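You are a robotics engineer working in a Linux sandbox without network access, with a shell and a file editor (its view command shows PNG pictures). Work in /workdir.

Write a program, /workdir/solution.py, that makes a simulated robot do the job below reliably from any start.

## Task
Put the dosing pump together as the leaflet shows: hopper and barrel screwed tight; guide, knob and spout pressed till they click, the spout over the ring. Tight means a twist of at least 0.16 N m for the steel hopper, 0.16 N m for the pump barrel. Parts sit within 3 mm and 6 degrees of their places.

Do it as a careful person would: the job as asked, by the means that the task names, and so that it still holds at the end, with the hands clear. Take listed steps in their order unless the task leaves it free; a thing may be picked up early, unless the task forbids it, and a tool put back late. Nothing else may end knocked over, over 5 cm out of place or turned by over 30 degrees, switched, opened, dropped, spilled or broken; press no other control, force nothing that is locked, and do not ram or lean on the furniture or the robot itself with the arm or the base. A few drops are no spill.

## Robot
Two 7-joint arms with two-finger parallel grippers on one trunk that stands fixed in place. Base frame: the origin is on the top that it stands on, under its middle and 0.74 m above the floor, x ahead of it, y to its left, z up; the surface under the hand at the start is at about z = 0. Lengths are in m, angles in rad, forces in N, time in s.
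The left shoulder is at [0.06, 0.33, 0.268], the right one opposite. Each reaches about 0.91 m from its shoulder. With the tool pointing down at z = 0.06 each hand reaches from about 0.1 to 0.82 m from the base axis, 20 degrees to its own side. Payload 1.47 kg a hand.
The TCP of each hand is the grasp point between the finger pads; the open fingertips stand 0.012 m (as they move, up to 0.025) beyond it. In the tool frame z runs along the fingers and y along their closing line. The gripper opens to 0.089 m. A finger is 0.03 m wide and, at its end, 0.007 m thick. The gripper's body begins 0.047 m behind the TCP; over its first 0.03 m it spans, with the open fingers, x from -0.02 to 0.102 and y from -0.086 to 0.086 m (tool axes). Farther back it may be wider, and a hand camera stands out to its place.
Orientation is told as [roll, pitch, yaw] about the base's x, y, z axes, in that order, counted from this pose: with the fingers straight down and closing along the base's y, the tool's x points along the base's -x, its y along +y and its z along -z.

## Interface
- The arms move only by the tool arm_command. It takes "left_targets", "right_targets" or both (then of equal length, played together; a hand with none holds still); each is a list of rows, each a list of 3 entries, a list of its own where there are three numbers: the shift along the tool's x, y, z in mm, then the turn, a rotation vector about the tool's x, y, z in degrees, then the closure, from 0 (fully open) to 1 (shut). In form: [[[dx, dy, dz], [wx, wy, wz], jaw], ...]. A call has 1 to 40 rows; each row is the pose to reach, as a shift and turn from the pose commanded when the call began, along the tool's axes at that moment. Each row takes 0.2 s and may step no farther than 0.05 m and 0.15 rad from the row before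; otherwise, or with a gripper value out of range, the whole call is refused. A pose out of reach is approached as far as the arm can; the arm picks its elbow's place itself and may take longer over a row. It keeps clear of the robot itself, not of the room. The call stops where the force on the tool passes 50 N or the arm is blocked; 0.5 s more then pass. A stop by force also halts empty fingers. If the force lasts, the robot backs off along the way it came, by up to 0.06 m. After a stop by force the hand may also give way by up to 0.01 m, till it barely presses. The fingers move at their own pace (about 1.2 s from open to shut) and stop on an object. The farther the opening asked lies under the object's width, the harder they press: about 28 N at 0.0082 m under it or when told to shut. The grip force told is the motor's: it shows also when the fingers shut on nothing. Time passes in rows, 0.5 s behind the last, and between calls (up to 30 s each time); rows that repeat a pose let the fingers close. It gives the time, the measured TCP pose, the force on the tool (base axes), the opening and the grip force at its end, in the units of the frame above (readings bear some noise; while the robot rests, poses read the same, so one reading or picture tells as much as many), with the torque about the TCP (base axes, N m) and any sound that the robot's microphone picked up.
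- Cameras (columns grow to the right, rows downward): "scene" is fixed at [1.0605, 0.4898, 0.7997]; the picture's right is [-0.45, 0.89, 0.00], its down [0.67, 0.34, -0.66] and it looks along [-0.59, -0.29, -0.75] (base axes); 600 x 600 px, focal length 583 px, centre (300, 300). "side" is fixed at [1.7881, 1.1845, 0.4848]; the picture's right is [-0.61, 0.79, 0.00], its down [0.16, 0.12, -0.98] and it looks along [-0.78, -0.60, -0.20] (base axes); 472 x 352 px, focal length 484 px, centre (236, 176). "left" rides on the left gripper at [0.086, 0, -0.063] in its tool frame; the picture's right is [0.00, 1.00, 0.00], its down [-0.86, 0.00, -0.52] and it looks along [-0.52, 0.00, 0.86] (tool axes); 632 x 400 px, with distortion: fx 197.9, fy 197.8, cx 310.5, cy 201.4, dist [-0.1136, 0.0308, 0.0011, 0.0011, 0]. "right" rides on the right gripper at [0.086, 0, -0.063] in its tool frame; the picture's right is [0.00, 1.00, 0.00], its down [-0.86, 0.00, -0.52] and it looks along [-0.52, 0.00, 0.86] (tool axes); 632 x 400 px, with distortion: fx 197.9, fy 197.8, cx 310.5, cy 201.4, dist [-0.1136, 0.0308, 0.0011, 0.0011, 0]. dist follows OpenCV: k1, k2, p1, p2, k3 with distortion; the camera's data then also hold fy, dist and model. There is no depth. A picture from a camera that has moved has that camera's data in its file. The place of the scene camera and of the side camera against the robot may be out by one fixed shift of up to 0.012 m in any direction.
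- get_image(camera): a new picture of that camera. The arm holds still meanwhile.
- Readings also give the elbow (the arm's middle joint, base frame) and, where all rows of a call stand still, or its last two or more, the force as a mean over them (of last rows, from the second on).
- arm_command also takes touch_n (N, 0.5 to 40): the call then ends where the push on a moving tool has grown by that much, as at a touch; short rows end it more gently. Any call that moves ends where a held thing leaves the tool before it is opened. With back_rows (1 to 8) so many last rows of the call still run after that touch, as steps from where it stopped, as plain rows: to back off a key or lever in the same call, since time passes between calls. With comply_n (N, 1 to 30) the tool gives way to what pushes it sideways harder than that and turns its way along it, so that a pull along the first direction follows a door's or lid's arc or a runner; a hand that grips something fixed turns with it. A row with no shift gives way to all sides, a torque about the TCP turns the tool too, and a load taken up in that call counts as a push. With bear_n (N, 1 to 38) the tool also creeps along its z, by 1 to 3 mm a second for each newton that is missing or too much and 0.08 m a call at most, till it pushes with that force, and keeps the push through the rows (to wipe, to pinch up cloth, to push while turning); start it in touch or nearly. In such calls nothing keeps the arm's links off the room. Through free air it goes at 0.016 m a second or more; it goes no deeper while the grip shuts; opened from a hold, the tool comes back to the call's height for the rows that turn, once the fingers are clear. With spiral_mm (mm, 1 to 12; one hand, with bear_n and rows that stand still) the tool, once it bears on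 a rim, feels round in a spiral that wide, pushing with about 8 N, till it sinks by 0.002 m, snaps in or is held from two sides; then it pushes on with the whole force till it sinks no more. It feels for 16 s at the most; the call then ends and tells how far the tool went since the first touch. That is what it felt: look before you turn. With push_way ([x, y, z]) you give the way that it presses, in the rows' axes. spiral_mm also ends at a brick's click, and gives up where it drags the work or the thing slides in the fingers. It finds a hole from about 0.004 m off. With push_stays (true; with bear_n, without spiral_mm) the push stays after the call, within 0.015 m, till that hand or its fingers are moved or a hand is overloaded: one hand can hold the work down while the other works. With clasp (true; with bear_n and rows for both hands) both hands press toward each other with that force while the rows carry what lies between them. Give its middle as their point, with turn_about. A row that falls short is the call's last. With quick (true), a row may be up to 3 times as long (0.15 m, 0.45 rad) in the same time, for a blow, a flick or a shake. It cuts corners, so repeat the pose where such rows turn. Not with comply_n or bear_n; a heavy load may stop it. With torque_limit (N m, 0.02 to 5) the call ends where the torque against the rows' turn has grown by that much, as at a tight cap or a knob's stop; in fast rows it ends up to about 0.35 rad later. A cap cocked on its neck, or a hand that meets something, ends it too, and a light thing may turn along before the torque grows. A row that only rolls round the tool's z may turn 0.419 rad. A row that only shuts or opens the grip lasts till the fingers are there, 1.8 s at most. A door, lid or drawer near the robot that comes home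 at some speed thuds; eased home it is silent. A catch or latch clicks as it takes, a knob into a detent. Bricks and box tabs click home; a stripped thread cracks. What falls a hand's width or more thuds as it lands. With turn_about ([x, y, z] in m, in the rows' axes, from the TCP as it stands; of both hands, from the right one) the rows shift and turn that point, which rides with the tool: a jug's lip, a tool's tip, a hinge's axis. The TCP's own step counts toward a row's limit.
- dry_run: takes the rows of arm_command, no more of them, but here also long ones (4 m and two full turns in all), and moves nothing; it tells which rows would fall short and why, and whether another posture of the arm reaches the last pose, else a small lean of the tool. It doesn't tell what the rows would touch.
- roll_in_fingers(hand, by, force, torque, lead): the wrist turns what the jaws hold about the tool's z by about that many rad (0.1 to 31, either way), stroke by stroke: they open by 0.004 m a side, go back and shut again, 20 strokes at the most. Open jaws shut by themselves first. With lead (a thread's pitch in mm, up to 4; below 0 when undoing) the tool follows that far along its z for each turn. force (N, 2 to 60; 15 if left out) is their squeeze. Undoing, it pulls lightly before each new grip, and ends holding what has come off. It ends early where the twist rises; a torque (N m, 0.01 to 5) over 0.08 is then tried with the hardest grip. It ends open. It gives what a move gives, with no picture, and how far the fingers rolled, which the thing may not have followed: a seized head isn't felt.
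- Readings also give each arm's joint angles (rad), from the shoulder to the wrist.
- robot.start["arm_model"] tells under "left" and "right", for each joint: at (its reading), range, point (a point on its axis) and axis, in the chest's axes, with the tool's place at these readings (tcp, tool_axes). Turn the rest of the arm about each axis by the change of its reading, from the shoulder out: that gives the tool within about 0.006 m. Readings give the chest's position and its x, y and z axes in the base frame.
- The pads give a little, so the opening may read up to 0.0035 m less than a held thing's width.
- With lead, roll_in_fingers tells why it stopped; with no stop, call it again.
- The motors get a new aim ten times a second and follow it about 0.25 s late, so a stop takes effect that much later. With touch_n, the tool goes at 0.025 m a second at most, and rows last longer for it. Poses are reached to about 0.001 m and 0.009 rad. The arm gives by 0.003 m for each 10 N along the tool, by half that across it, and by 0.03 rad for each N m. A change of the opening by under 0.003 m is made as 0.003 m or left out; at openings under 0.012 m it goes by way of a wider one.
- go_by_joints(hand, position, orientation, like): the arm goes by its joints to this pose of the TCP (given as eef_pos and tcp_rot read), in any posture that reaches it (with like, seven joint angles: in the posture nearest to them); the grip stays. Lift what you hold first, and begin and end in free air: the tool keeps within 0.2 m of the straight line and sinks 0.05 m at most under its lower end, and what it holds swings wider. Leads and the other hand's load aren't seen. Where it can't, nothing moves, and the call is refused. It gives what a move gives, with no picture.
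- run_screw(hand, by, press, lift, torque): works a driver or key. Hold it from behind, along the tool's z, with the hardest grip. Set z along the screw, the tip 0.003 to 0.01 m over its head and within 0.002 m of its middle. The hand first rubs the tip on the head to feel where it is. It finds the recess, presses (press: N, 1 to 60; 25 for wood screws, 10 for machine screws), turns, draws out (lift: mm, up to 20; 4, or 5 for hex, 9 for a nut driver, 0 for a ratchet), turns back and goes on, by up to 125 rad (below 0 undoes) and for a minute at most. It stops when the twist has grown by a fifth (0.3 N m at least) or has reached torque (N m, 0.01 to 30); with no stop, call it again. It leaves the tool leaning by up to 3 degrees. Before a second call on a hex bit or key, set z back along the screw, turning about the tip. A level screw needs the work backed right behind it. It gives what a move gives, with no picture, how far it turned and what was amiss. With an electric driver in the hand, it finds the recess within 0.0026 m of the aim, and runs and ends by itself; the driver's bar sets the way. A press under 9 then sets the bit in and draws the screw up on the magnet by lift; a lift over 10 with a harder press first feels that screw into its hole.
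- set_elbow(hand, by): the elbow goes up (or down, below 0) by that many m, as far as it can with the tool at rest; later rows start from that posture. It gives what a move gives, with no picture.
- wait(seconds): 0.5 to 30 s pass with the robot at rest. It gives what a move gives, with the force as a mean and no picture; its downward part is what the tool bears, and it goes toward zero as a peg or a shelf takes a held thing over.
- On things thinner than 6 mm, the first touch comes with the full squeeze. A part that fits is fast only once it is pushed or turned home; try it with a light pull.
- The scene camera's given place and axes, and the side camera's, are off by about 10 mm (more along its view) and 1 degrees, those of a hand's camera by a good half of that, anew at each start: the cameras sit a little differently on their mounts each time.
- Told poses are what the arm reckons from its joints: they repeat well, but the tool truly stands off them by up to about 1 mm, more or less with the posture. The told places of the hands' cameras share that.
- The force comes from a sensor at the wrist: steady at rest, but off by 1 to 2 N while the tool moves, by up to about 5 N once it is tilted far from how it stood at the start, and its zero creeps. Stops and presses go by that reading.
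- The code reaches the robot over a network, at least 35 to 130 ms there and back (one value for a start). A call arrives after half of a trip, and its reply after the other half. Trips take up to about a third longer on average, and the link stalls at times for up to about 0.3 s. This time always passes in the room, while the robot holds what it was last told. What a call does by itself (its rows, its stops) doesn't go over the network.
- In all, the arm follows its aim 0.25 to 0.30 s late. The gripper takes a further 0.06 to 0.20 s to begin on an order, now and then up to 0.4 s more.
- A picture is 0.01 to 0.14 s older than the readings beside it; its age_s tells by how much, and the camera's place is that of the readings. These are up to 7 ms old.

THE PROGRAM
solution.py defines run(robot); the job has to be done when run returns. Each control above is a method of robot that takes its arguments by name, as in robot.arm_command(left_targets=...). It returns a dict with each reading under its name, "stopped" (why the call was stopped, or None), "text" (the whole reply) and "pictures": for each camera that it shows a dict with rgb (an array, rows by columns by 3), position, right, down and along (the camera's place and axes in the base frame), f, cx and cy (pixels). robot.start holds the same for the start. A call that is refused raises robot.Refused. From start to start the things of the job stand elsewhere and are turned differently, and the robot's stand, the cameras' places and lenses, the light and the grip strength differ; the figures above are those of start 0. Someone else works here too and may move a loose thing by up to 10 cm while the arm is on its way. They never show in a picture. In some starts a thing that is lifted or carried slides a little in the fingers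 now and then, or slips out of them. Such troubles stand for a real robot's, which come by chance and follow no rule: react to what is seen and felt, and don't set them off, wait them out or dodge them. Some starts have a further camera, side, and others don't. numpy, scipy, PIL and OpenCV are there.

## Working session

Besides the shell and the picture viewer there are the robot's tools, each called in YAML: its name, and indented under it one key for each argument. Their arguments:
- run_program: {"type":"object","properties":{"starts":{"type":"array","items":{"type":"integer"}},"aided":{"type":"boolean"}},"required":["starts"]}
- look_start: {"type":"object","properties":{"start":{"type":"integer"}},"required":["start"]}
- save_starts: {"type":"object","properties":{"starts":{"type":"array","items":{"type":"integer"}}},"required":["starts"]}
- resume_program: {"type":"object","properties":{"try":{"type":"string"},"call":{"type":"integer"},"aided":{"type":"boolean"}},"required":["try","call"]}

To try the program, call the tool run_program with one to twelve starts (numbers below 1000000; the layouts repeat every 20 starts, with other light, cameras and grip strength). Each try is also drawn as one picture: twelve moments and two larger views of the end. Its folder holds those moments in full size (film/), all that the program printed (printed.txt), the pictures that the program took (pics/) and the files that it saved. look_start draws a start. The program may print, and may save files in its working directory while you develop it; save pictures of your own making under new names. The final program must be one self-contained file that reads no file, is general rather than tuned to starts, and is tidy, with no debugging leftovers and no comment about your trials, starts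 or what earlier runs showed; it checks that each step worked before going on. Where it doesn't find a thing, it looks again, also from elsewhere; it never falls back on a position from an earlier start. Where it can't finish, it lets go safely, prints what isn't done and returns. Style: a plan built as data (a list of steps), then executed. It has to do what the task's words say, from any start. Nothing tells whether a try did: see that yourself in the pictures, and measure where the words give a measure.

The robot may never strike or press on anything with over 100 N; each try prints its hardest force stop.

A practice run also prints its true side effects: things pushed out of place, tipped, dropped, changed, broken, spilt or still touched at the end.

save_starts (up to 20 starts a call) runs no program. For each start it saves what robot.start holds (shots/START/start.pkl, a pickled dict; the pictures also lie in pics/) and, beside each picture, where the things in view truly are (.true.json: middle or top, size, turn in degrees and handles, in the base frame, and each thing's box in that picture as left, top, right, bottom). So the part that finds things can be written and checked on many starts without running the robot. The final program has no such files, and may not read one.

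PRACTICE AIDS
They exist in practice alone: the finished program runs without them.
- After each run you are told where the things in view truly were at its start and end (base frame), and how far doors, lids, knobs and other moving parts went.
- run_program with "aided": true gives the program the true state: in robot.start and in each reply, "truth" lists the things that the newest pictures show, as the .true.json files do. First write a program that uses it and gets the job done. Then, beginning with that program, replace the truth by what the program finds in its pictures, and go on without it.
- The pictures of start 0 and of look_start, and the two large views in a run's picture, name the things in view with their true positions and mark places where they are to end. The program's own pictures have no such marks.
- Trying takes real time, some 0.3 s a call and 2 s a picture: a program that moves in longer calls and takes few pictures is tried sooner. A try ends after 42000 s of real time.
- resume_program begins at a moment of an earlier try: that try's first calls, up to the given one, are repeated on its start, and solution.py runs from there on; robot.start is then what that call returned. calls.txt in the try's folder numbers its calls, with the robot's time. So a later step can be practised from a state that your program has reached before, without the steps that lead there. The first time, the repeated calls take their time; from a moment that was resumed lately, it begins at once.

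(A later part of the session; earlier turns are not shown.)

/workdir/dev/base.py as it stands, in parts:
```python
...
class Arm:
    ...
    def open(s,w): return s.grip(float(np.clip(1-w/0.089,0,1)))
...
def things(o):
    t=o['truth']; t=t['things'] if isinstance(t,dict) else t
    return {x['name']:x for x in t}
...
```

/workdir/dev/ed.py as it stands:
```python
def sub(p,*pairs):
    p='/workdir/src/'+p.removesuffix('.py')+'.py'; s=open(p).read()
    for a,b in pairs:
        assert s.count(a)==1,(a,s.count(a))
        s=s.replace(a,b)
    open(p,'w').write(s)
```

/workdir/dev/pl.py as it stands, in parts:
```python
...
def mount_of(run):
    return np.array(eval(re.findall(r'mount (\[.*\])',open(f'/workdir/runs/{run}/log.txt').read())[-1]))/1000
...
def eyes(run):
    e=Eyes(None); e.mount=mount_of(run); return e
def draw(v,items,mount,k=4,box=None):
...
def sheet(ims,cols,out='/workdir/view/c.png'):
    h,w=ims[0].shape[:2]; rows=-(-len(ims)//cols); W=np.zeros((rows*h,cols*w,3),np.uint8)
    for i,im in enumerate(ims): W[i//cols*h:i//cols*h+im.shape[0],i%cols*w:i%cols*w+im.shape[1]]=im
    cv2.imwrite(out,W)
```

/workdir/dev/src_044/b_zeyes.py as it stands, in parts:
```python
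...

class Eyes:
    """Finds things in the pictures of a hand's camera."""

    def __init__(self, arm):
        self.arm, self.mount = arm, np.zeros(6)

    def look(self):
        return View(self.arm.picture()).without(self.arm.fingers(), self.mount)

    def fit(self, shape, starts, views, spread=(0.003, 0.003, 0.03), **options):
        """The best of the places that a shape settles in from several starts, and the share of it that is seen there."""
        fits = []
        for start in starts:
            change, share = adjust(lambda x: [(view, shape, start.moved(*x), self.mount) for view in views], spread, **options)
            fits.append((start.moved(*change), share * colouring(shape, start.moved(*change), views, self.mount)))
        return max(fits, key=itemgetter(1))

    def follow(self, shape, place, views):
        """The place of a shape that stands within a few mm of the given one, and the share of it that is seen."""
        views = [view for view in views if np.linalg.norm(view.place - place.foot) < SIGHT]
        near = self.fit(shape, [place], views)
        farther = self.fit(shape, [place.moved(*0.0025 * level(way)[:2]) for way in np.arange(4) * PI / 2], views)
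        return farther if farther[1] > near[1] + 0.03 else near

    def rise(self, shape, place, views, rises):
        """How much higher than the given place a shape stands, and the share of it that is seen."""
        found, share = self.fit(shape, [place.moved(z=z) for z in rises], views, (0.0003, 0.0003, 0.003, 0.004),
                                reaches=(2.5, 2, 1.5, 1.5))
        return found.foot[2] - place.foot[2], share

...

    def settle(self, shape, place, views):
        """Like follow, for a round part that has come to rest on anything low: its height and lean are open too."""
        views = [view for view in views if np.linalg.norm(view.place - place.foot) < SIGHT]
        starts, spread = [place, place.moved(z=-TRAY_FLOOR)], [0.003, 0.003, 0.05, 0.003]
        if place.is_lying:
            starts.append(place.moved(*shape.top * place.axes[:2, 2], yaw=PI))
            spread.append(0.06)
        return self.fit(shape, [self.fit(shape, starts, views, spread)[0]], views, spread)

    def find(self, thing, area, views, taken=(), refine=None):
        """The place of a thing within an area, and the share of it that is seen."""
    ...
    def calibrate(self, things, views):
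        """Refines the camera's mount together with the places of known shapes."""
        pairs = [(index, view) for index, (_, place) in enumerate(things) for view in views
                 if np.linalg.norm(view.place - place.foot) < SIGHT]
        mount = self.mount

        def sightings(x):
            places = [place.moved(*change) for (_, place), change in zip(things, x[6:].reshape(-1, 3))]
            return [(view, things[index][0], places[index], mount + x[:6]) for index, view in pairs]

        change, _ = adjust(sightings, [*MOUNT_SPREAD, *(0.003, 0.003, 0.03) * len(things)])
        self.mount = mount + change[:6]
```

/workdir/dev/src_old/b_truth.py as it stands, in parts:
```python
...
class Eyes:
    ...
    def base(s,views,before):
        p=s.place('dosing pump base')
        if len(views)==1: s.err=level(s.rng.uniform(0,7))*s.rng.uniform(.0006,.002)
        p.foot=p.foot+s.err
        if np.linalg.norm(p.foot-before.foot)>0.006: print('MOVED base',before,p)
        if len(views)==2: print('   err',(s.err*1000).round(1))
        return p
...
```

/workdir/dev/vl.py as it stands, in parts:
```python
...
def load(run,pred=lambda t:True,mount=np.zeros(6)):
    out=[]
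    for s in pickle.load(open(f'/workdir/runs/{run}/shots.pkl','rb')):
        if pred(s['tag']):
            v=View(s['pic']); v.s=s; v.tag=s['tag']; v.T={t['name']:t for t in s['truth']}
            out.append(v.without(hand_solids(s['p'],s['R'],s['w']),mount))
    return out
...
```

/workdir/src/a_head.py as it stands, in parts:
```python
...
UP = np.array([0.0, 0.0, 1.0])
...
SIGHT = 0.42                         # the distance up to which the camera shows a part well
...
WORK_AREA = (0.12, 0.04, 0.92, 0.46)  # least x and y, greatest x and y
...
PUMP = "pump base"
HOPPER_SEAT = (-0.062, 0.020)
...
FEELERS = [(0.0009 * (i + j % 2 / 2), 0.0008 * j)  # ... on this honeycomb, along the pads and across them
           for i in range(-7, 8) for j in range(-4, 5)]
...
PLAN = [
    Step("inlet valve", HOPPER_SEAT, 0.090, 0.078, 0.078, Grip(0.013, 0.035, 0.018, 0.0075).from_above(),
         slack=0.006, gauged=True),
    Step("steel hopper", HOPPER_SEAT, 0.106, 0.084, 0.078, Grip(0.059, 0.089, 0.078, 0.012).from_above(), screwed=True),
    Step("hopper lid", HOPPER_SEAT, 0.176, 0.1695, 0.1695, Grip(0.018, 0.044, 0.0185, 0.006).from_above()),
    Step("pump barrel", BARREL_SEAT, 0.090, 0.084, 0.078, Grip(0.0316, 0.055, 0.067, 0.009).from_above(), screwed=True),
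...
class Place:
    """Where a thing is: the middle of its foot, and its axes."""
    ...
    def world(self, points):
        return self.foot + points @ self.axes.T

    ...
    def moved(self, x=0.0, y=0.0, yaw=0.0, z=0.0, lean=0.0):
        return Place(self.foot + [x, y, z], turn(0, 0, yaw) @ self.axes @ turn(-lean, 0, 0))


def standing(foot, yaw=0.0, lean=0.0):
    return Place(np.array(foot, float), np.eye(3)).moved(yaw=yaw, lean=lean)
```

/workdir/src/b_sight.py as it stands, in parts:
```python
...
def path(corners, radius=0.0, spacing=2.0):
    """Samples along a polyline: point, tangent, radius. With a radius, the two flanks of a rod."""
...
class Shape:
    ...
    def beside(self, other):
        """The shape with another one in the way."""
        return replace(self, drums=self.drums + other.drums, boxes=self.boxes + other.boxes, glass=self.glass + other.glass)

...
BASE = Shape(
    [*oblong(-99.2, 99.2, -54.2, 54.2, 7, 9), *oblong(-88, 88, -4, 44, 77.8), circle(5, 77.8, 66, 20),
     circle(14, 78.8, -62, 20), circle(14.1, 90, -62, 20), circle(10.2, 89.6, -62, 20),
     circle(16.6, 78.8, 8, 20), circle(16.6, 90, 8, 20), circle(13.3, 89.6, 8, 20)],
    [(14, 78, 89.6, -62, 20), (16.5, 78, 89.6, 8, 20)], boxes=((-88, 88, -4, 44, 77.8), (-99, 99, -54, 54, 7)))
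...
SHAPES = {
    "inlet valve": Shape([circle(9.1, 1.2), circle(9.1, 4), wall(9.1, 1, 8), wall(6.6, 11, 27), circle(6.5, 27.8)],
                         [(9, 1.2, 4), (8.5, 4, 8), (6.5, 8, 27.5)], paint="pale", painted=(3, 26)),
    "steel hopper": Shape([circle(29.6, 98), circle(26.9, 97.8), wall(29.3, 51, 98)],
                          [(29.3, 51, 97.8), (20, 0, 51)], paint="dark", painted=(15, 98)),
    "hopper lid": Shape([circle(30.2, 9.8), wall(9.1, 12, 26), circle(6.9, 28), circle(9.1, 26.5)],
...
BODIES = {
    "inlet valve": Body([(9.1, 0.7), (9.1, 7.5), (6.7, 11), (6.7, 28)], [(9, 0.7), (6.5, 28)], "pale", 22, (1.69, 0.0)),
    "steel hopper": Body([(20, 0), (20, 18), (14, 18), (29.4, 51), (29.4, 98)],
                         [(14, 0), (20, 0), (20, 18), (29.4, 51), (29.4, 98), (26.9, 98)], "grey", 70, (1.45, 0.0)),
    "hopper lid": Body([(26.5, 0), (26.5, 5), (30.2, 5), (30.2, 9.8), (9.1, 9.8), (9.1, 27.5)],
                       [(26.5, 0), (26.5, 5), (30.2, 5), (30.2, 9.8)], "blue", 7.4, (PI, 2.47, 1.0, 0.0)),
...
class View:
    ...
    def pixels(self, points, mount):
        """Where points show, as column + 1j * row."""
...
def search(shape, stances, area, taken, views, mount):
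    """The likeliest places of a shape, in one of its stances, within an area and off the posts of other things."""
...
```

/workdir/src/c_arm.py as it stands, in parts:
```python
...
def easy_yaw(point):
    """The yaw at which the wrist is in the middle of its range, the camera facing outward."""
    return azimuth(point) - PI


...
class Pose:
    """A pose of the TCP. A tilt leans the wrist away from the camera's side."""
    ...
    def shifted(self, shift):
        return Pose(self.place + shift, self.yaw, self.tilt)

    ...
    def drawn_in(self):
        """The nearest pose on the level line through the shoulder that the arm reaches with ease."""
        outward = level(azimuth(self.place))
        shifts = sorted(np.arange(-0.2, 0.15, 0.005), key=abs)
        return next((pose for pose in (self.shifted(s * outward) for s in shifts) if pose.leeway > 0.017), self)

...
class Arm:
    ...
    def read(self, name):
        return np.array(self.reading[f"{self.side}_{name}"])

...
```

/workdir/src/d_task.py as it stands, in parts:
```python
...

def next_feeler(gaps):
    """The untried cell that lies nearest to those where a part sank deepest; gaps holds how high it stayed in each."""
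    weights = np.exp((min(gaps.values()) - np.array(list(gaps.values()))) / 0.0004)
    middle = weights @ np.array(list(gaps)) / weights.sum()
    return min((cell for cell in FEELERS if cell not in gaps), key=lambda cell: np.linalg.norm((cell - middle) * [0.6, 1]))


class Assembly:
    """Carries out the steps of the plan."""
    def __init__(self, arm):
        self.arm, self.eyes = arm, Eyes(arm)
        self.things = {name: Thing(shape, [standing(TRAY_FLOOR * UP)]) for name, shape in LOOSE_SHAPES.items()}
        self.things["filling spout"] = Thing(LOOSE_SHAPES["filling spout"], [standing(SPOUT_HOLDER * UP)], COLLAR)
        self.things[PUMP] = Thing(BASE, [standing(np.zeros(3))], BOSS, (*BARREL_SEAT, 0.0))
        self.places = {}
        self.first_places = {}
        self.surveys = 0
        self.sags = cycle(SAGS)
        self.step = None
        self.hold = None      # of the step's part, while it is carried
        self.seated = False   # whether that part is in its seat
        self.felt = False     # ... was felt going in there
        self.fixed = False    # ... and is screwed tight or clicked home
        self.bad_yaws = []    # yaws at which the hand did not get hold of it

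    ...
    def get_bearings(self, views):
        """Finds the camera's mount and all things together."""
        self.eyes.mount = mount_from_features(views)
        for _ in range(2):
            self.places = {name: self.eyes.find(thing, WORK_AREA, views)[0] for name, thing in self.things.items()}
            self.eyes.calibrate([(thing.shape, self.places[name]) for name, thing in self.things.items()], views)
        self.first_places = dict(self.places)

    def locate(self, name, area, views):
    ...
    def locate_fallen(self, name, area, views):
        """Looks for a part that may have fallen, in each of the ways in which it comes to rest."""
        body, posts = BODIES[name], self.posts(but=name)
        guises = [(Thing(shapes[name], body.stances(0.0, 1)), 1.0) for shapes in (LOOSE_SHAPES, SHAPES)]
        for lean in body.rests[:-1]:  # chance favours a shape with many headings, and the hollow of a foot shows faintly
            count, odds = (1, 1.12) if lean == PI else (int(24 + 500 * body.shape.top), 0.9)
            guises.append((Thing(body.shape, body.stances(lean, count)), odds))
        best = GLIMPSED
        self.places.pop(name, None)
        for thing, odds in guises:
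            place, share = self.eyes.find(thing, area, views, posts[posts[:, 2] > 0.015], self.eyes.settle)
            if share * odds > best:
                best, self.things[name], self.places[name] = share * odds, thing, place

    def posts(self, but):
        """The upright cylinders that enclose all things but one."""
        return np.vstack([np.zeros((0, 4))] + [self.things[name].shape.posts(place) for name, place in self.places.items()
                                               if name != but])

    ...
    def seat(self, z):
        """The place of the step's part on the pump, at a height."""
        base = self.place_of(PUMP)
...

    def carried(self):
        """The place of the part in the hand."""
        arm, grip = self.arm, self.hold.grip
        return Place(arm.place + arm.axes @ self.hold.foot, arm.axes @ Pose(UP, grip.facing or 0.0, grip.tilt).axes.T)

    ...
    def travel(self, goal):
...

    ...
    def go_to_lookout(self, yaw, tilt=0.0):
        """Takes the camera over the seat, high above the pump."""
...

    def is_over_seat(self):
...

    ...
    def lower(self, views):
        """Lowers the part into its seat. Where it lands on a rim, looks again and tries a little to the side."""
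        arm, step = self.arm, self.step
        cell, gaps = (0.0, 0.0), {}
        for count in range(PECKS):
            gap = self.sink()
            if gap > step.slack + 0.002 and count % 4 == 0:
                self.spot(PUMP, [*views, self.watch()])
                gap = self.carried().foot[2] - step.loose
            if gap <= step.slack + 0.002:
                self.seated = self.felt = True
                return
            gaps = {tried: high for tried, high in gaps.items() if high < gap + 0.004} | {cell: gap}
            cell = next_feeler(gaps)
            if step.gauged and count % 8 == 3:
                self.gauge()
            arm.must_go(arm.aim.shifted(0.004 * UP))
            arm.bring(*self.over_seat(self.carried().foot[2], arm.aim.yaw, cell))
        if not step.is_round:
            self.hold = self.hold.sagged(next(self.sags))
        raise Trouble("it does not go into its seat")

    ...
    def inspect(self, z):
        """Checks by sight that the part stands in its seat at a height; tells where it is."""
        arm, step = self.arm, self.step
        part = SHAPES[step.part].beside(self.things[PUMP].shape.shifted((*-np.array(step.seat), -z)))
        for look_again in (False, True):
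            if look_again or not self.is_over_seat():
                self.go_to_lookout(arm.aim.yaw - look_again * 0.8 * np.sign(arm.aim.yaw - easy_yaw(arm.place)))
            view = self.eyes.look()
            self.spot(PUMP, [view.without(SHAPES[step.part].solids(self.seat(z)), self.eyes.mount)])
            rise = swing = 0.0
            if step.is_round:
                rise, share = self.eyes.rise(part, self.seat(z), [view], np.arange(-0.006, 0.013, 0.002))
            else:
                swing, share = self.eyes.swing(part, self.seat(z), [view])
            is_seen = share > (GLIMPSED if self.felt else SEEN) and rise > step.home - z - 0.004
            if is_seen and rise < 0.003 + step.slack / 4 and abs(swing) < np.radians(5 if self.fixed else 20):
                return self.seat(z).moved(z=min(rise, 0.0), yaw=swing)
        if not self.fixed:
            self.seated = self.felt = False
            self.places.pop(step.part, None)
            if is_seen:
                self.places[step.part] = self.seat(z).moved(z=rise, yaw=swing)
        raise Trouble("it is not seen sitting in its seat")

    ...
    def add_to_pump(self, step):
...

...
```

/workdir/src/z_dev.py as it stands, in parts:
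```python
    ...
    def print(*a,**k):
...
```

```bash
cd /workdir; cat dev/t4.py | head -50; cat dev/vl.py | head -40; cat > dev/w1.py <<'E'
"""offline: the valve in its seat"""
import sys,os,glob,json,re; sys.dont_write_bytecode=True; os.chdir('/tmp')
exec(''.join(open('/workdir/src/'+f).read() for f in ('a_head.py','b_sight.py','c_arm.py','b_zeyes.py','d_task.py')))
def pic(run,n):
    f=sorted(glob.glob(f'/workdir/runs/{run}/pics/*_left.png'),key=lambda s:int(os.path.basename(s).split('_')[0]))[n-1]
    d=json.load(open(f[:-3]+'json')); d['rgb']=cv2.imread(f)[...,::-1].copy(); return d
E
python3 - <<'E'
exec(open('/workdir/dev/w1.py').read())
print({k:v for k,v in pic('053_start65',28).items() if k!='rgb'}); print(len(glob.glob('/workdir/runs/053_start65/pics/*_left.png')))
E
```

```text
exec(open('/workdir/dev/pl.py').read())
def survey_of(run):
    k=int(re.search(r'SURVEY from pic (\d+)',open(f'/workdir/runs/{run}/log.txt').read()).group(1))
    return [pic(run,i) for i in range(k,k+9)], json.load(open(f'/workdir/runs/{run}/truth.json'))
if __name__=='__main__':
    ims=[]; cache={}
    for run,name in [('0','steel hopper'),('6','steel hopper'),('0','pump barrel'),('2','pump piston'),('0','hopper lid'),('0','rod guide'),('6','piston knob'),('2','filling spout')]:
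        run='039_start'+run
        if run not in cache: cache[run]=survey_of(run)
        V,T=cache[run]; c=np.array(T[name]['centre']); m=mount_of(run)
        def q(v):
            p=v.pixels(c,m); return np.linalg.norm(v.place-c)*(1+abs(p-310-200j)/400)+(v.clear[v.cells(p)]==0)
        for v in sorted(V,key=q)[:2]:
            p=v.pixels(c,m); r=int(0.075*198/np.linalg.norm(v.place-c))
            ims.append(cv2.resize(cv2.getRectSubPix(v.rgb,(2*r,2*r),(float(p.real),float(p.imag))),(300,300),interpolation=cv2.INTER_CUBIC)[...,::-1])
    sheet(ims,4); print(T['steel hopper'])
import pickle,glob,sys,time,os
exec(''.join(open(f'/workdir/src/{n}.py').read() for n in ('a_head','c_arm','b_sight','b_zeyes')),globals())
np.set_printoptions(precision=2,suppress=True,linewidth=190)
def hand_solids(p,R,w):
    tip,h=fingertip(w),w/2
    links=([(h,tip),(h+.007,tip),(h+.012,tip-.03),(h,tip-.035)],[(h,tip-.03),(h+.013,tip-.025),(h+.038,tip-.04),(h+.045,tip-.06),(.07,-.05),(h,-.05)],[(0,-.04),(.09,-.04),(0,-.06),(.09,-.06)])
    return [p+np.array([(x,side*y,z) for y,z in link for x in (-.015,.015)])@R.T for link in links for side in (-1,1)]
def load(run,pred=lambda t:True,mount=np.zeros(6)):
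    out=[]
    for s in pickle.load(open(f'/workdir/runs/{run}/shots.pkl','rb')):
        if pred(s['tag']):
            v=View(s['pic']); v.s=s; v.tag=s['tag']; v.T={t['name']:t for t in s['truth']}
            out.append(v.without(hand_solids(s['p'],s['R'],s['w']),mount))
    return out
def true(t):
    c=np.array(t['centre']); y=np.radians(t['yaw'])
    if t['name']=='filling spout': c=c-0.023*level(y-PI/2); return standing(at_height(c,t['foot_top_z'][0]+.0005),y)
    return standing(at_height(c,t['foot_top_z'][0]),y)
def alltruth(V):
    T={}
    for v in V: T.update(v.T)
    T['base']=T['dosing pump base']; return T
def draw(v,items,mount,k=4,box=None):
    im=cv2.resize(v.rgb,None,fx=k,fy=k,interpolation=cv2.INTER_CUBIC)[...,::-1].copy()
    m=cv2.resize(v.clear,None,fx=k,fy=k,interpolation=cv2.INTER_NEAREST)==0; im[m]=im[m]//2+np.array([0,0,60],np.uint8)
    P=[]
    for shape,place in items:
        _,px,n=v.outline(shape,place,mount); P+=list(px)
        for p in px: cv2.circle(im,(int(((p.real+.5)*k-.5)*16),int(((p.imag+.5)*k-.5)*16)),10,(0,0,255),-1,cv2.LINE_AA,4)
    if box:
        c=np.mean(P); x=int(np.clip(c.real*k-box/2,0,im.shape[1]-box)); y=int(np.clip(c.imag*k-box/2,0,im.shape[0]-box)); im=im[y:y+box,x:x+box]
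    return im[::-1,::-1]
def sheet(ims,cols,out='/workdir/view/c.png'):
    h,w=ims[0].shape[:2]; rows=-(-len(ims)//cols); W=np.zeros((rows*h,cols*w,3),np.uint8)
    for i,im in enumerate(ims): W[i//cols*h:i//cols*h+im.shape[0],i%cols*w:i%cols*w+im.shape[1]]=im
    cv2.imwrite(out,W)
RUNS=[f.split('/')[-2] for f in sorted(glob.glob('/workdir/runs/01[3-9]*/shots.pkl'))]
{'position': [0.5833, 0.2847, 0.2461], 'right': [-0.0946, -0.9955, 0.0038], 'down': [-0.9955, 0.0946, -0.0018], 'along': [0.0014, -0.004, -1.0], 'f': 197.9, 'cx': 310.5, 'cy': 201.4, 'fy': 197.8, 'dist': [-0.1136, 0.0308, 0.0011, 0.0011, 0], 'model': 'radial', 'age_s': 0.038}
68
```

```bash
cd /workdir; cat dev/pl.py; cat > dev/w2.py <<'E'
exec(open('/workdir/dev/pl.py').read())
run='053_start65'; m=mount_of(run); ims=[]; base=standing([.5025,.235,0],np.radians(-111)); seat=Place(base.world(np.array([*HOPPER_SEAT,.078])),base.axes)
part=SHAPES['inlet valve'].beside(BASE.shifted((*-np.array(HOPPER_SEAT),-.078)))
for n in (28,29):
    v=pic(run,n)
    for it in ([],[(part,seat)],[(part,seat.moved(z=-.0055))]):
        p=v.pixels(seat.foot+.018*UP,m); k=9; im=draw(v,it,m,k)[::-1,::-1] if it else cv2.resize(v.rgb,None,fx=k,fy=k,interpolation=cv2.INTER_CUBIC)[...,::-1]
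        ims.append(cv2.getRectSubPix(np.ascontiguousarray(im),(400,400),(float(p.real*k),float(p.imag*k))))
sheet(ims,3)
E
python3 dev/w2.py
```

```text
"""load(run) -> views of a run's left pictures (fingers masked), with the run's final mount"""
import sys,glob,json,re,time; sys.dont_write_bytecode=True
from PIL import Image
exec(''.join(open(f'/workdir/src/{n}.py').read() for n in ('a_head','b_sight','c_arm','b_zeyes')),globals())
np.set_printoptions(precision=1,suppress=True,linewidth=190)
def hand_solids(p,R,w):
    tip,h=fingertip(w),w/2
    links=([(h,tip),(h+.007,tip),(h+.012,tip-.03),(h,tip-.035)],[(h,tip-.03),(h+.013,tip-.025),(h+.038,tip-.04),(h+.045,tip-.06),(.07,-.05),(h,-.05)],[(0,-.04),(.09,-.04),(0,-.06),(.09,-.06)])
    return [p+np.array([(x,side*y,z) for y,z in link for x in (-.015,.015)])@R.T for link in links for side in (-1,1)]
def mount_of(run):
    return np.array(eval(re.findall(r'mount (\[.*\])',open(f'/workdir/runs/{run}/log.txt').read())[-1]))/1000
def pic(run,k,w=0.035):
    """k = 'pic' number of the log"""
    f=sorted(glob.glob(f'/workdir/runs/{run}/pics/*_left.png'),key=lambda f:int(f.split('/')[-1].split('_')[0]))[k]
    p=json.load(open(f[:-4]+'.json')); p['rgb']=np.array(Image.open(f).convert('RGB')); v=View(p)
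    c,s=.8555,.5178; R=v.axes@np.array([[0,1,0],[-c,0,-s],[-s,0,c]])
    v.tcp=v.place-R@CAMERA_PLACE; v.R=R
    return v.without(hand_solids(v.tcp,R,w),mount_of(run))
def eyes(run):
    e=Eyes(None); e.mount=mount_of(run); return e
def draw(v,items,mount,k=4,box=None):
    im=cv2.resize(v.rgb,None,fx=k,fy=k,interpolation=cv2.INTER_CUBIC)[...,::-1].copy()
    m=cv2.resize(v.clear,None,fx=k,fy=k,interpolation=cv2.INTER_NEAREST)==0; im[m]=im[m]//2+np.array([0,0,60],np.uint8)
    P=[]
    for shape,place in items:
        _,px,n=v.outline(shape,place,mount); P+=list(px)
        for p in px: cv2.circle(im,(int(((p.real+.5)*k-.5)*16),int(((p.imag+.5)*k-.5)*16)),14,(0,0,255),-1,cv2.LINE_AA,4)
    if box:
        c=np.mean(P); x=int(np.clip(c.real*k-box/2,0,im.shape[1]-box)); y=int(np.clip(c.imag*k-box/2,0,im.shape[0]-box)); im=im[y:y+box,x:x+box]
    return im
def sheet(ims,cols,out='/workdir/view/c.png'):
    h,w=ims[0].shape[:2]; rows=-(-len(ims)//cols); W=np.zeros((rows*h,cols*w,3),np.uint8)
    for i,im in enumerate(ims): W[i//cols*h:i//cols*h+im.shape[0],i%cols*w:i%cols*w+im.shape[1]]=im
    cv2.imwrite(out,W)
```

View /workdir/view/c.png

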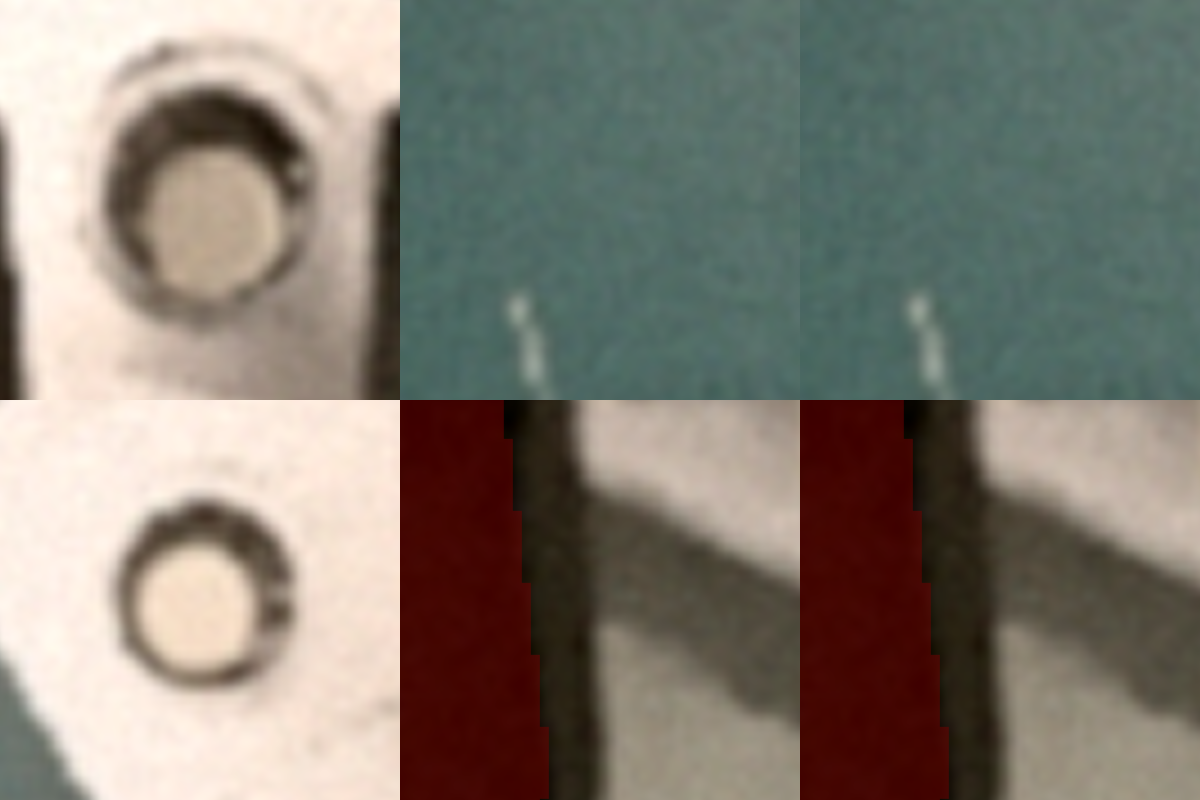

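```bash
cd /workdir; for d in runs/044_* runs/053_start{65,67,71,73,74}; do echo "== $d"; awk '/ survey/{s=""} /FIND/{s=s" "$(NF-2)":"$NF} /FALLEN/{print s, "->", $2,$3,$4,$5,"TRUE",$7,$8,$10}' $d/log.txt | cut -c1-170; done; echo; grep -A75 "attempt rod guide" runs/053_start67/log.txt | grep -E "spot|rise|RIM|weight|grip|PRINT" | cut -c1-150 | head -24;  grep -B3 -A22 "does not go" runs/053_start67/log.txt | grep -E "spot|rise|RIM|DOWN|weight|grip|PRINT" | cut -c1-150
```

```text
== runs/044_start2
 0:0.41 0:0.41 92:0.64 -> ([740.5, 229.6, 12.6], 92) TRUE [741.0, 229.0] t97
 0:0.27 0:0.27 92:0.63 -> ([721.0, 281.1, 12.8], 92) TRUE [720.0, 281.0] t97
 0:0.70 0:0.70 112:0.42 -> ([720.3, 281.3, 17.7], 0) TRUE [720.0, 281.0] t0
 0:0.22 0:0.22 72:0.47 -> ([837.3, 130.8, 39.9], 72) TRUE [837.0, 130.0] t71
 0:0.11 0:0.11 79:0.50 -> ([722.0, 279.4, 33.2], 79) TRUE [722.0, 279.0] t79
 0:0.65 0:0.65 82:0.25 -> ([720.3, 282.4, 53.5], 0) TRUE [720.0, 282.0] t0
 0:0.62 0:0.62 180:0.43 75:0.24 -> ([798.9, 275.7, 17.9], 0) TRUE [798.0, 275.0] t0
 0:0.57 0:0.57 95:0.29 -> ([243.6, 170.3, 41.6], 0) TRUE [243.0, 171.0] t0
 0:0.41 0:0.28 90:0.48 -> ([309.7, 44.2, 7.8], 90) TRUE [283.0, 192.0] t96
== runs/044_start7
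 0:0.30 0:0.30 100:0.61 -> ([725.8, 291.7, 11.9], 100) TRUE [728.0, 292.0] t97
 0:0.19 0:0.19 94:0.62 -> ([746.1, 301.4, 11.0], 94) TRUE [748.0, 301.0] t97
 0:0.67 0:0.67 101:0.39 -> ([746.9, 307.9, 16.2], 0) TRUE [749.0, 308.0] t0
 0:0.61 0:0.61 81:0.22 -> ([811.6, 187.5, 51.2], 0) TRUE [813.0, 188.0] t0
 0:0.29 0:0.29 180:0.29 76:0.28 -> ([763.6, 320.9, 3.5], 180) TRUE [764.0, 321.0] t142
 0:0.29 0:0.29 180:0.28 79:0.24 -> ([765.0, 320.0, 3.4], 180) TRUE [764.0, 321.0] t142
== runs/053_start65
 0:0.72 0:0.72 95:0.43 -> ([777.0, 219.9, 16.7], 0) TRUE [778.0, 220.0] t0
 0:0.32 0:0.32 100:0.36 -> ([855.1, 320.2, 4.2], 100) TRUE [545.0, 286.0] t0
 0:0.30 0:0.30 90:0.42 -> ([208.6, 304.9, 5.2], 90) TRUE [545.0, 286.0] t0
 0:0.31 0:0.31 91:0.38 -> ([237.9, 117.7, 4.1], 91) TRUE [545.0, 286.0] t0
 0:0.25 0:0.25 91:0.41 -> ([208.7, 304.0, 5.5], 91) TRUE [545.0, 286.0] t0
== runs/053_start67
 0:0.61 0:0.61 180:0.42 179:0.42 37:0.36 -> ([762.6, 240.9, 17.0], 0) TRUE [763.0, 240.0] t0
== runs/053_start71
 0:0.74 0:0.74 85:0.30 -> ([805.9, 166.6, 51.6], 0) TRUE [806.0, 170.0] t0
== runs/053_start73
 0:0.62 0:0.62 180:0.38 136:0.32 42:0.43 -> ([786.0, 257.9, 17.0], 0) TRUE [786.0, 258.0] t0
== runs/053_start74
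 0:0.54 0:0.54 180:0.39 179:0.39 27:0.39 -> ([746.5, 235.0, 17.2], 0) TRUE [747.0, 235.0] t0

    grip tilt 0.00 None world 0.00 w39 rest 0.00 swivel -0.60
    spot rod guide pic 48 moved 0.4 TRUE [335.0, 233.0] y179.0 t0 z[4.0, 19.0]
    spot rod guide pic 49 moved 0.2 TRUE [335.0, 233.0] y179.0 t0 z[4.0, 19.0]
    weight 0.00 TRUE [335.0, 232.0] y179.0 t0 z[34.0, 49.0]
     rise -1.6 share 0.48 TRUE [564.0, 152.0] y-11.0 t0 z[225.0, 240.0]
    spot pump base pic 50 moved 0.4 TRUE [560.0, 207.0] y116.0 t0 z[0.0, 90.0]
     rise -1.3 share 0.51 TRUE [537.0, 206.0] y-11.0 t0 z[195.0, 210.0]
    spot pump base pic 51 moved 0.2 TRUE [560.0, 207.0] y116.0 t0 z[0.0, 90.0]
    RIM rod guide [539.2, 206.4, 151.3] seat [538.8, 206.1, 146.0] TRUE [538.0, 207.0] y-11.0 t1 z[152.0, 168.0]
     rise -1.2 share 0.38 TRUE [538.0, 207.0] y-11.0 t1 z[152.0, 168.0]
    spot pump base pic 52 moved 0.2 TRUE [560.0, 207.0] y116.0 t0 z[0.0, 90.0]
    RIM rod guide [539.4, 205.5, 150.6] seat [538.8, 205.9, 146.0] TRUE [538.0, 206.0] y-11.0 t1 z[152.0, 168.0]
    RIM rod guide [538.4, 207.9, 151.5] seat [538.8, 205.9, 146.0] TRUE [537.0, 209.0] y-11.0 t1 z[152.0, 169.0]
    RIM rod guide [538.2, 205.9, 151.5] seat [538.8, 205.9, 146.0] TRUE [537.0, 207.0] y-11.0 t1 z[152.0, 169.0]
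    RIM rod guide [538.1, 206.7, 151.6] seat [538.8, 205.9, 146.0] TRUE [537.0, 208.0] y-11.0 t1 z[152.0, 169.0]
     rise -1.9 share 0.35 TRUE [537.0, 208.0] y-11.0 t1 z[152.0, 169.0]
    spot pump base pic 53 moved 0.0 TRUE [560.0, 207.0] y116.0 t0 z[0.0, 90.0]
    RIM rod guide [537.5, 206.8, 151.0] seat [538.8, 205.9, 146.0] TRUE [537.0, 208.0] y-11.0 t2 z[153.0, 169.0]
    RIM rod guide [537.4, 208.3, 151.0] seat [538.8, 205.9, 146.0] TRUE [537.0, 209.0] y-11.0 t1 z[153.0, 169.0]
    RIM rod guide [538.8, 207.1, 150.6] seat [538.8, 205.9, 146.0] TRUE [538.0, 208.0] y-11.0 t2 z[152.0, 169.0]
    RIM rod guide [539.1, 207.6, 150.5] seat [538.8, 205.9, 146.0] TRUE [538.0, 209.0] y-11.0 t2 z[152.0, 169.0]
     rise -1.5 share 0.34 TRUE [538.0, 209.0] y-11.0 t2 z[152.0, 169.0]
    spot pump base pic 54 moved 0.1 TRUE [560.0, 207.0] y116.0 t0 z[0.0, 90.0]
    RIM rod guide [538.9, 207.4, 151.1] seat [538.7, 205.8, 146.0] TRUE [538.0, 208.0] y-11.0 t2 z[152.0, 169.0]
    RIM rod guide [540.5, 209.2, 149.8] seat [538.8, 206.0, 146.0] TRUE [540.0, 210.0] y-12.0 t3 z[152.0, 170.0]
    RIM rod guide [538.6, 212.1, 149.5] seat [538.8, 206.0, 146.0] TRUE [538.0, 213.0] y-12.0 t3 z[152.0, 169.0]
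PRINT rod guide: it does not go into its seat
     rise -2.8 share 0.43 TRUE [564.0, 153.0] y-12.0 t3 z[227.0, 245.0]
    spot pump base pic 60 moved 0.4 TRUE [560.0, 207.0] y116.0 t0 z[0.0, 90.0]
     rise -2.7 share 0.40 TRUE [538.0, 207.0] y-12.0 t3 z[195.0, 213.0]
    spot pump base pic 61 moved 0.3 TRUE [560.0, 207.0] y116.0 t0 z[0.0, 90.0]
    RIM rod guide [539.2, 205.8, 166.6] seat [538.8, 205.7, 146.0] TRUE [538.0, 207.0] y-12.0 t3 z[168.0, 186.0]
     rise -0.8 share 0.40 TRUE [538.0, 207.0] y-12.0 t3 z[168.0, 186.0]
    spot pump base pic 62 moved 0.1 TRUE [560.0, 207.0] y116.0 t0 z[0.0, 90.0]
    RIM rod guide [539.0, 206.2, 169.7] seat [538.9, 205.7, 146.0] TRUE [538.0, 207.0] y-12.0 t3 z[169.0, 186.0]
    DOWN rod guide [539.7, 204.8, 146.1] seat [538.9, 205.7, 146.0] TRUE [539.0, 206.0] y-12.0 t3 z[145.0, 163.0]
```

```bash
cd /workdir; cat > dev/pk.py <<'E'
import glob,re,sys,numpy as np,collections
R=collections.defaultdict(list)
for f in sorted(sum([glob.glob(f'/workdir/runs/{r}_*/log.txt') for r in sys.argv[1:]],[])):
    seq=[]; yaw=0
    for l in open(f):
        m=re.search(r'rot \[[^,]*, [^,]*, ([-.\d]+)\]',l)
        if m: yaw=float(m.group(1))
        m=re.match(r' +(RIM|DOWN) \w+ (\w+) (\[.*?\]) seat (\[.*?\])',l)
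        if not m: continue
        d=np.array(eval(m.group(3)))-eval(m.group(4)); c,s=np.cos(yaw),np.sin(yaw); d=(c*d[0]+s*d[1],-s*d[0]+c*d[1],d[2]); seq.append(d)
        if m.group(1)=='DOWN':
            R[m.group(2)].append((len(seq)-1,d,f.split('/')[-2][:3]+'/'+f.split('start')[1][:2])); seq=[]
for p,v in R.items():
    z=np.array([d for n,d,_ in v if n==0])
    print(p,'first try',len(z),'of',len(v),'mean',z.mean(0).round(1),'|',' '.join('%d(%.1f,%.1f)'%(n,d[0],d[1]) for n,d,w in v if n))
E
python3 dev/pk.py 027 028 029 030 036 053
```

```text
valve first try 34 of 39 mean [-0.2 -0.   1.4] | 1(0.1,-0.1) 3(1.5,0.5) 1(-0.1,0.3) 2(0.6,-0.3) 2(0.3,0.1)
hopper first try 32 of 37 mean [ 0.3 -0.   0.2] | 1(0.7,0.4) 1(0.2,-0.7) 1(0.5,0.2) 1(0.6,0.3) 1(-0.4,1.7)
lid first try 34 of 38 mean [-0.1 -0.  -0.1] | 1(-0.2,0.4) 1(-0.3,0.1) 1(-0.1,-0.1) 9(-0.7,0.4)
barrel first try 36 of 38 mean [-0.1  0.2  0.2] | 3(0.0,1.0) 5(0.1,-0.6)
piston first try 35 of 38 mean [-0.1  0.2  0.5] | 1(-0.1,0.5) 2(0.6,0.3) 4(-0.8,0.2)
guide first try 22 of 38 mean [ 0.1  0.1 -0.1] | 1(-0.1,0.2) 1(-0.6,0.1) 5(-0.4,0.6) 1(-0.5,0.3) 2(-1.0,0.0) 1(-0.3,0.6) 1(0.1,0.4) 2(-1.2,-0.2) 9(0.4,0.4) 1(-0.5,0.4) 6(-0.3,0.7) 3(0.1,0.1) 8(0.2,0.8) 34(1.2,0.3) 3(0.1,-0.3) 6(0.7,-0.3)
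knob first try 30 of 38 mean [-0.1  0.   0.4] | 1(0.2,-0.2) 1(0.2,0.4) 1(-0.3,-0.3) 1(-0.2,-0.1) 1(-0.8,0.1) 4(-0.3,0.3) 5(0.4,-0.3) 2(1.5,-0.1)
spout first try 19 of 37 mean [-0.1 -0.1 -0.1] | 1(0.1,-0.8) 4(0.1,-0.8) 3(0.0,-0.7) 5(-0.7,0.3) 1(0.5,-0.8) 16(2.1,-0.2) 2(-0.2,-0.5) 2(0.3,0.2) 3(-0.3,-0.1) 2(-1.1,0.1) 2(0.5,0.4) 2(0.8,-0.0) 2(0.9,0.4) 6(1.8,-0.3) 4(-0.4,-0.1) 8(3.0,0.0) 1(-1.0,0.7) 3(-0.0,-0.4)
```

```bash
cd /workdir; cat > /tmp/e.py <<'E'
import sys; sys.path.insert(0,'/workdir/dev')
from ed import sub
sub('d_task',
("def next_feeler(gaps):\n    \"\"\"The untried cell that lies nearest to those where a part sank deepest; gaps holds how high it stayed in each.\"\"\"",
 "def next_feeler(cells, gaps):\n    \"\"\"The cell, an untried one first, nearest to those where a part sank deepest; gaps: how high it stayed in each.\"\"\""),
("    return min((cell for cell in FEELERS if cell not in gaps), key=lambda cell: np.linalg.norm((cell - middle) * [0.6, 1]))",
 "    return min(cells, key=lambda cell: (cell in gaps, np.linalg.norm((cell - middle) * [0.6, 1])))"),
("        cell, gaps = (0.0, 0.0), {}\n","        cells = [cell for cell in FEELERS if np.hypot(*cell) < 0.0022 or not step.is_round]\n        cell, gaps = (0.0, 0.0), {}\n"),
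("next_feeler(gaps)\n","next_feeler(cells, gaps)\n"),
("        self.first_places = {}\n","        self.first_places, self.first_views = {}, []\n"),
("        self.first_places = dict(self.places)\n","        self.first_places, self.first_views = dict(self.places), views\n"),
("""        for look_again in (False, True):
            if look_again or not self.is_over_seat():
                self.go_to_lookout(arm.aim.yaw - look_again * 0.8 * np.sign(arm.aim.yaw - easy_yaw(arm.place)))
""","""        above = max(self.things[PUMP].shape.top, z + SHAPES[step.part].top) + 0.055
        for yaw in arm.aim.yaw - np.array([0.0, 0.8, 1.6]) * np.copysign(1, arm.aim.yaw - easy_yaw(arm.place)):
            if not step.is_round:
                self.go_to_lookout(yaw)
            elif yaw != arm.aim.yaw or abs(arm.aim.tilt) > 0.3 or not self.is_over_seat():
                self.travel(Pose(self.seat(above).foot, yaw, 0.0).drawn_in())  # the camera's slant shows heights
"""),
("""        part = SHAPES[step.part].beside(self.things[PUMP].shape.shifted((*-np.array(step.seat), -z)))
""","""        part = self.seated_shape(z)
"""),
("    def carried(self):",'''    def seated_shape(self, z):
        """The step's part at a height in its seat, with the pump around it."""
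        return SHAPES[self.step.part].beside(self.things[PUMP].shape.shifted((*-np.array(self.step.seat), -z)))

    def carried(self):'''),
("""            place, share = self.eyes.find(thing, area, views, posts[posts[:, 2] > 0.015], self.eyes.settle)
""","""            place, share = self.eyes.find(thing, area, views, posts[posts[:, 2] > 0.015], self.settle)
"""),
("    def posts(self, but):",'''    def settle(self, shape, place, views):
        """Like Eyes.settle; edges that were there before the work began count less for a lying part."""
        place, share = self.eyes.settle(shape, place, views)
        if place.is_lying:
            share -= 0.5 * self.eyes.fit(shape, [place], in_sight(self.first_views, place))[1]
        return place, share

    def posts(self, but):'''))
sub('b_zeyes',
("class Eyes:",'''def in_sight(views, place):
    return [view for view in views if np.linalg.norm(view.place - place.foot) < SIGHT]


class Eyes:'''),
("""        views = [view for view in views if np.linalg.norm(view.place - place.foot) < SIGHT]
        near =""","""        views = in_sight(views, place)
        near ="""),
("""        views = [view for view in views if np.linalg.norm(view.place - place.foot) < SIGHT]
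        starts,""","""        views = in_sight(views, place)
        starts,"""),
("""        pairs = [(index, view) for index, (_, place) in enumerate(things) for view in views
                 if np.linalg.norm(view.place - place.foot) < SIGHT]
""","""        pairs = [(index, view) for index, (_, place) in enumerate(things) for view in in_sight(views, place)]
"""))
E
python3 /tmp/e.py && ./build.sh; cat > dev/w3.py <<'E'
"""offline: re-surveys with a lost part; shares of each guise and of the seat"""
exec(open('/workdir/dev/pl.py').read()); exec(open('/workdir/src/d_task.py').read())
from multiprocessing import Pool
def cases(run):
    L=open(f'/workdir/runs/{run}/log.txt').read().split('\n'); out=[]; pic_=0; part=None; since=0; base=None
    for l in L:
        m=re.search(r'attempt (.*)',l)
        if m: part=m.group(1).strip()
        m=re.search(r'spot .* pic (\d+)',l)
        if m: pic_=int(m.group(1))+1
        m=re.search(r'follow 9 (\[.*?\]) y([-.\d]+)',l)
        if m and m.group(1).endswith(' 0.0]'): base=standing(np.array(eval(m.group(1)))/1000,np.radians(float(m.group(2))))
        if 'FALLEN' in l: out.append((run,part,base,l.split('TRUE')[1]))
    F=sorted(glob.glob(f'/workdir/runs/{run}/pics/*_left.json'),key=lambda f:int(f.split('/')[-1].split('_')[0])); P=np.array([json.load(open(f))['position'] for f in F])
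    K=[k for k in range(1,len(P)-8) if np.linalg.norm(P[k+7]-P[8])<.02 and P[k+7][2]>.2 and abs(P[k+3][1]-P[4][1])<.02 and abs(P[k+3][0]-P[4][0])<.02]
    assert len(K)>len(out),(run,K,len(out)); K=[k for k in K if k>1]
    return [(*o,k) for o,k in zip(out,K)]
def one(case):
    cv2.setNumThreads(1); run,part,base,truth,k=case
    class A: pass
    j=Assembly(A()); j.eyes.mount=mount_of(run); i=[s.part for s in PLAN].index(part)
    j.places={}
    for l,name in zip([l for l in open(f'/workdir/runs/{run}/log.txt') if 'follow 9' in l],j.things):
        m=re.search(r'(\[.*?\]) y([-.\d]+)',l); j.places[name]=standing(np.array(eval(m.group(1)))/1000,np.radians(float(m.group(2))))
    for st in PLAN[:i]: j.add_to_pump(st)
    j.step=PLAN[i]; j.places[PUMP]=base; V=[pic(run,n,.06) for n in range(k,k+9)]; z=j.step.loose
    seat=j.eyes.rise(j.seated_shape(z),j.seat(z),in_sight(V,j.seat(z)),np.arange(-0.002, 0.005, 0.002)); out='seat %.1f/%.2f'%(1000*seat[0],seat[1])
    if 'seat' not in sys.argv:
        j.first_views=[pic(run,n,.089) for n in range(1,10)]; f=Eyes.find; R=[]
        def g(*a): o=f(j.eyes,*a); R.append('%.0f:%.2f'%(np.degrees(o[0].lean),o[1])); return o
        j.eyes.find=g; t=time.time(); j.locate_fallen(part,WORK_AREA,V); p=j.places.get(part)
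        out+=' %s -> %s %.0fs'%(' '.join(R),p and (1000*p.world(BODIES[part].shape.top/2*UP)).round(),time.time()-t)
    print(run,part,k,out,'TRUE',truth,flush=True)
if __name__=='__main__':
    C=sum([cases(r) for r in sys.argv[1].split(',')],[])
    if len(sys.argv)>2 and sys.argv[2][0].isdigit(): C=[C[int(i)] for i in sys.argv[2].split(',')]
    Pool(2).map(one,C,1)
E
timeout 560 python3 dev/w3.py 044_start2,044_start7,053_start65,053_start67,053_start71,053_start73 seat
```

```text
Traceback (most recent call last):
  File "/workdir/dev/w3.py", line 35, in <module>
    C=sum([cases(r) for r in sys.argv[1].split(',')],[])
           ~~~~~^^^
  File "/workdir/dev/w3.py", line 16, in cases
    assert len(K)>len(out),(run,K,len(out)); K=[k for k in K if k>1]
           ^^^^^^^^^^^^^^^
AssertionError: ('044_start2', [1, 14, 25, 36, 52, 63, 74], 9)
```

```bash
cd /workdir; sed -i 's/np.linalg.norm(P\[k+7\]-P\[8\])<.02/np.linalg.norm((P[k+7]-P[8])[:2])<.02/' dev/w3.py; timeout 560 python3 dev/w3.py 044_start2,044_start7,053_start65,053_start67,053_start71,053_start73 seat | sort | cut -c1-130
```

```text
044_start2 hopper lid 74 seat 4.4/0.01 TRUE  [798.0, 275.0] y-170.0 t0 z[4.0, 32.0]
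044_start2 inlet valve 14 seat -2.5/0.17 TRUE  [741.0, 229.0] y138.0 t97 z[1.0, 23.0]
044_start2 inlet valve 25 seat -3.2/0.15 TRUE  [720.0, 281.0] y-112.0 t97 z[1.0, 23.0]
044_start2 inlet valve 36 seat -2.2/0.14 TRUE  [720.0, 281.0] y-97.0 t0 z[4.0, 32.0]
044_start2 pump barrel 80 seat -0.8/0.11 TRUE  [243.0, 171.0] y-178.0 t0 z[4.0, 79.0]
044_start2 pump piston 91 seat 2.8/0.07 TRUE  [283.0, 192.0] y-115.0 t96 z[-8.0, 36.0]
044_start2 steel hopper 42 seat -2.3/0.05 TRUE  [837.0, 130.0] y-151.0 t71 z[-16.0, 95.0]
044_start2 steel hopper 52 seat 0.4/0.04 TRUE  [722.0, 279.0] y154.0 t79 z[-17.0, 84.0]
044_start2 steel hopper 63 seat 1.9/0.02 TRUE  [720.0, 282.0] y120.0 t0 z[4.0, 102.0]
044_start7 hopper lid 68 seat -2.6/0.16 TRUE  [764.0, 321.0] y-132.0 t142 z[-15.0, 53.0]
044_start7 hopper lid 79 seat -2.9/0.18 TRUE  [764.0, 321.0] y-132.0 t142 z[-15.0, 53.0]
044_start7 inlet valve 12 seat 2.7/0.17 TRUE  [728.0, 292.0] y-168.0 t97 z[-1.0, 26.0]
044_start7 inlet valve 23 seat -6.8/0.25 TRUE  [748.0, 301.0] y48.0 t97 z[-2.0, 27.0]
044_start7 inlet valve 34 seat 2.1/0.21 TRUE  [749.0, 308.0] y143.0 t0 z[4.0, 32.0]
044_start7 steel hopper 50 seat -1.6/0.01 TRUE  [813.0, 188.0] y175.0 t0 z[4.0, 102.0]
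053_start65 inlet valve 15 seat 1.3/0.11 TRUE  [778.0, 220.0] y-137.0 t0 z[4.0, 32.0]
053_start65 inlet valve 30 seat -0.4/0.51 TRUE  [545.0, 286.0] y-83.0 t0 z[78.0, 106.0]
053_start65 inlet valve 41 seat -1.3/0.54 TRUE  [545.0, 286.0] y-83.0 t0 z[78.0, 106.0]
053_start65 inlet valve 50 seat -0.3/0.51 TRUE  [545.0, 286.0] y-83.0 t0 z[78.0, 106.0]
053_start65 inlet valve 59 seat -1.1/0.50 TRUE  [545.0, 286.0] y-83.0 t0 z[78.0, 106.0]
053_start67 hopper lid 23 seat -2.9/0.01 TRUE  [763.0, 240.0] y174.0 t0 z[4.0, 32.0]
053_start71 steel hopper 18 seat -2.5/0.03 TRUE  [806.0, 170.0] y-174.0 t0 z[4.0, 102.0]
053_start73 hopper lid 23 seat -2.7/0.13 TRUE  [786.0, 258.0] y172.0 t0 z[4.0, 32.0]
```

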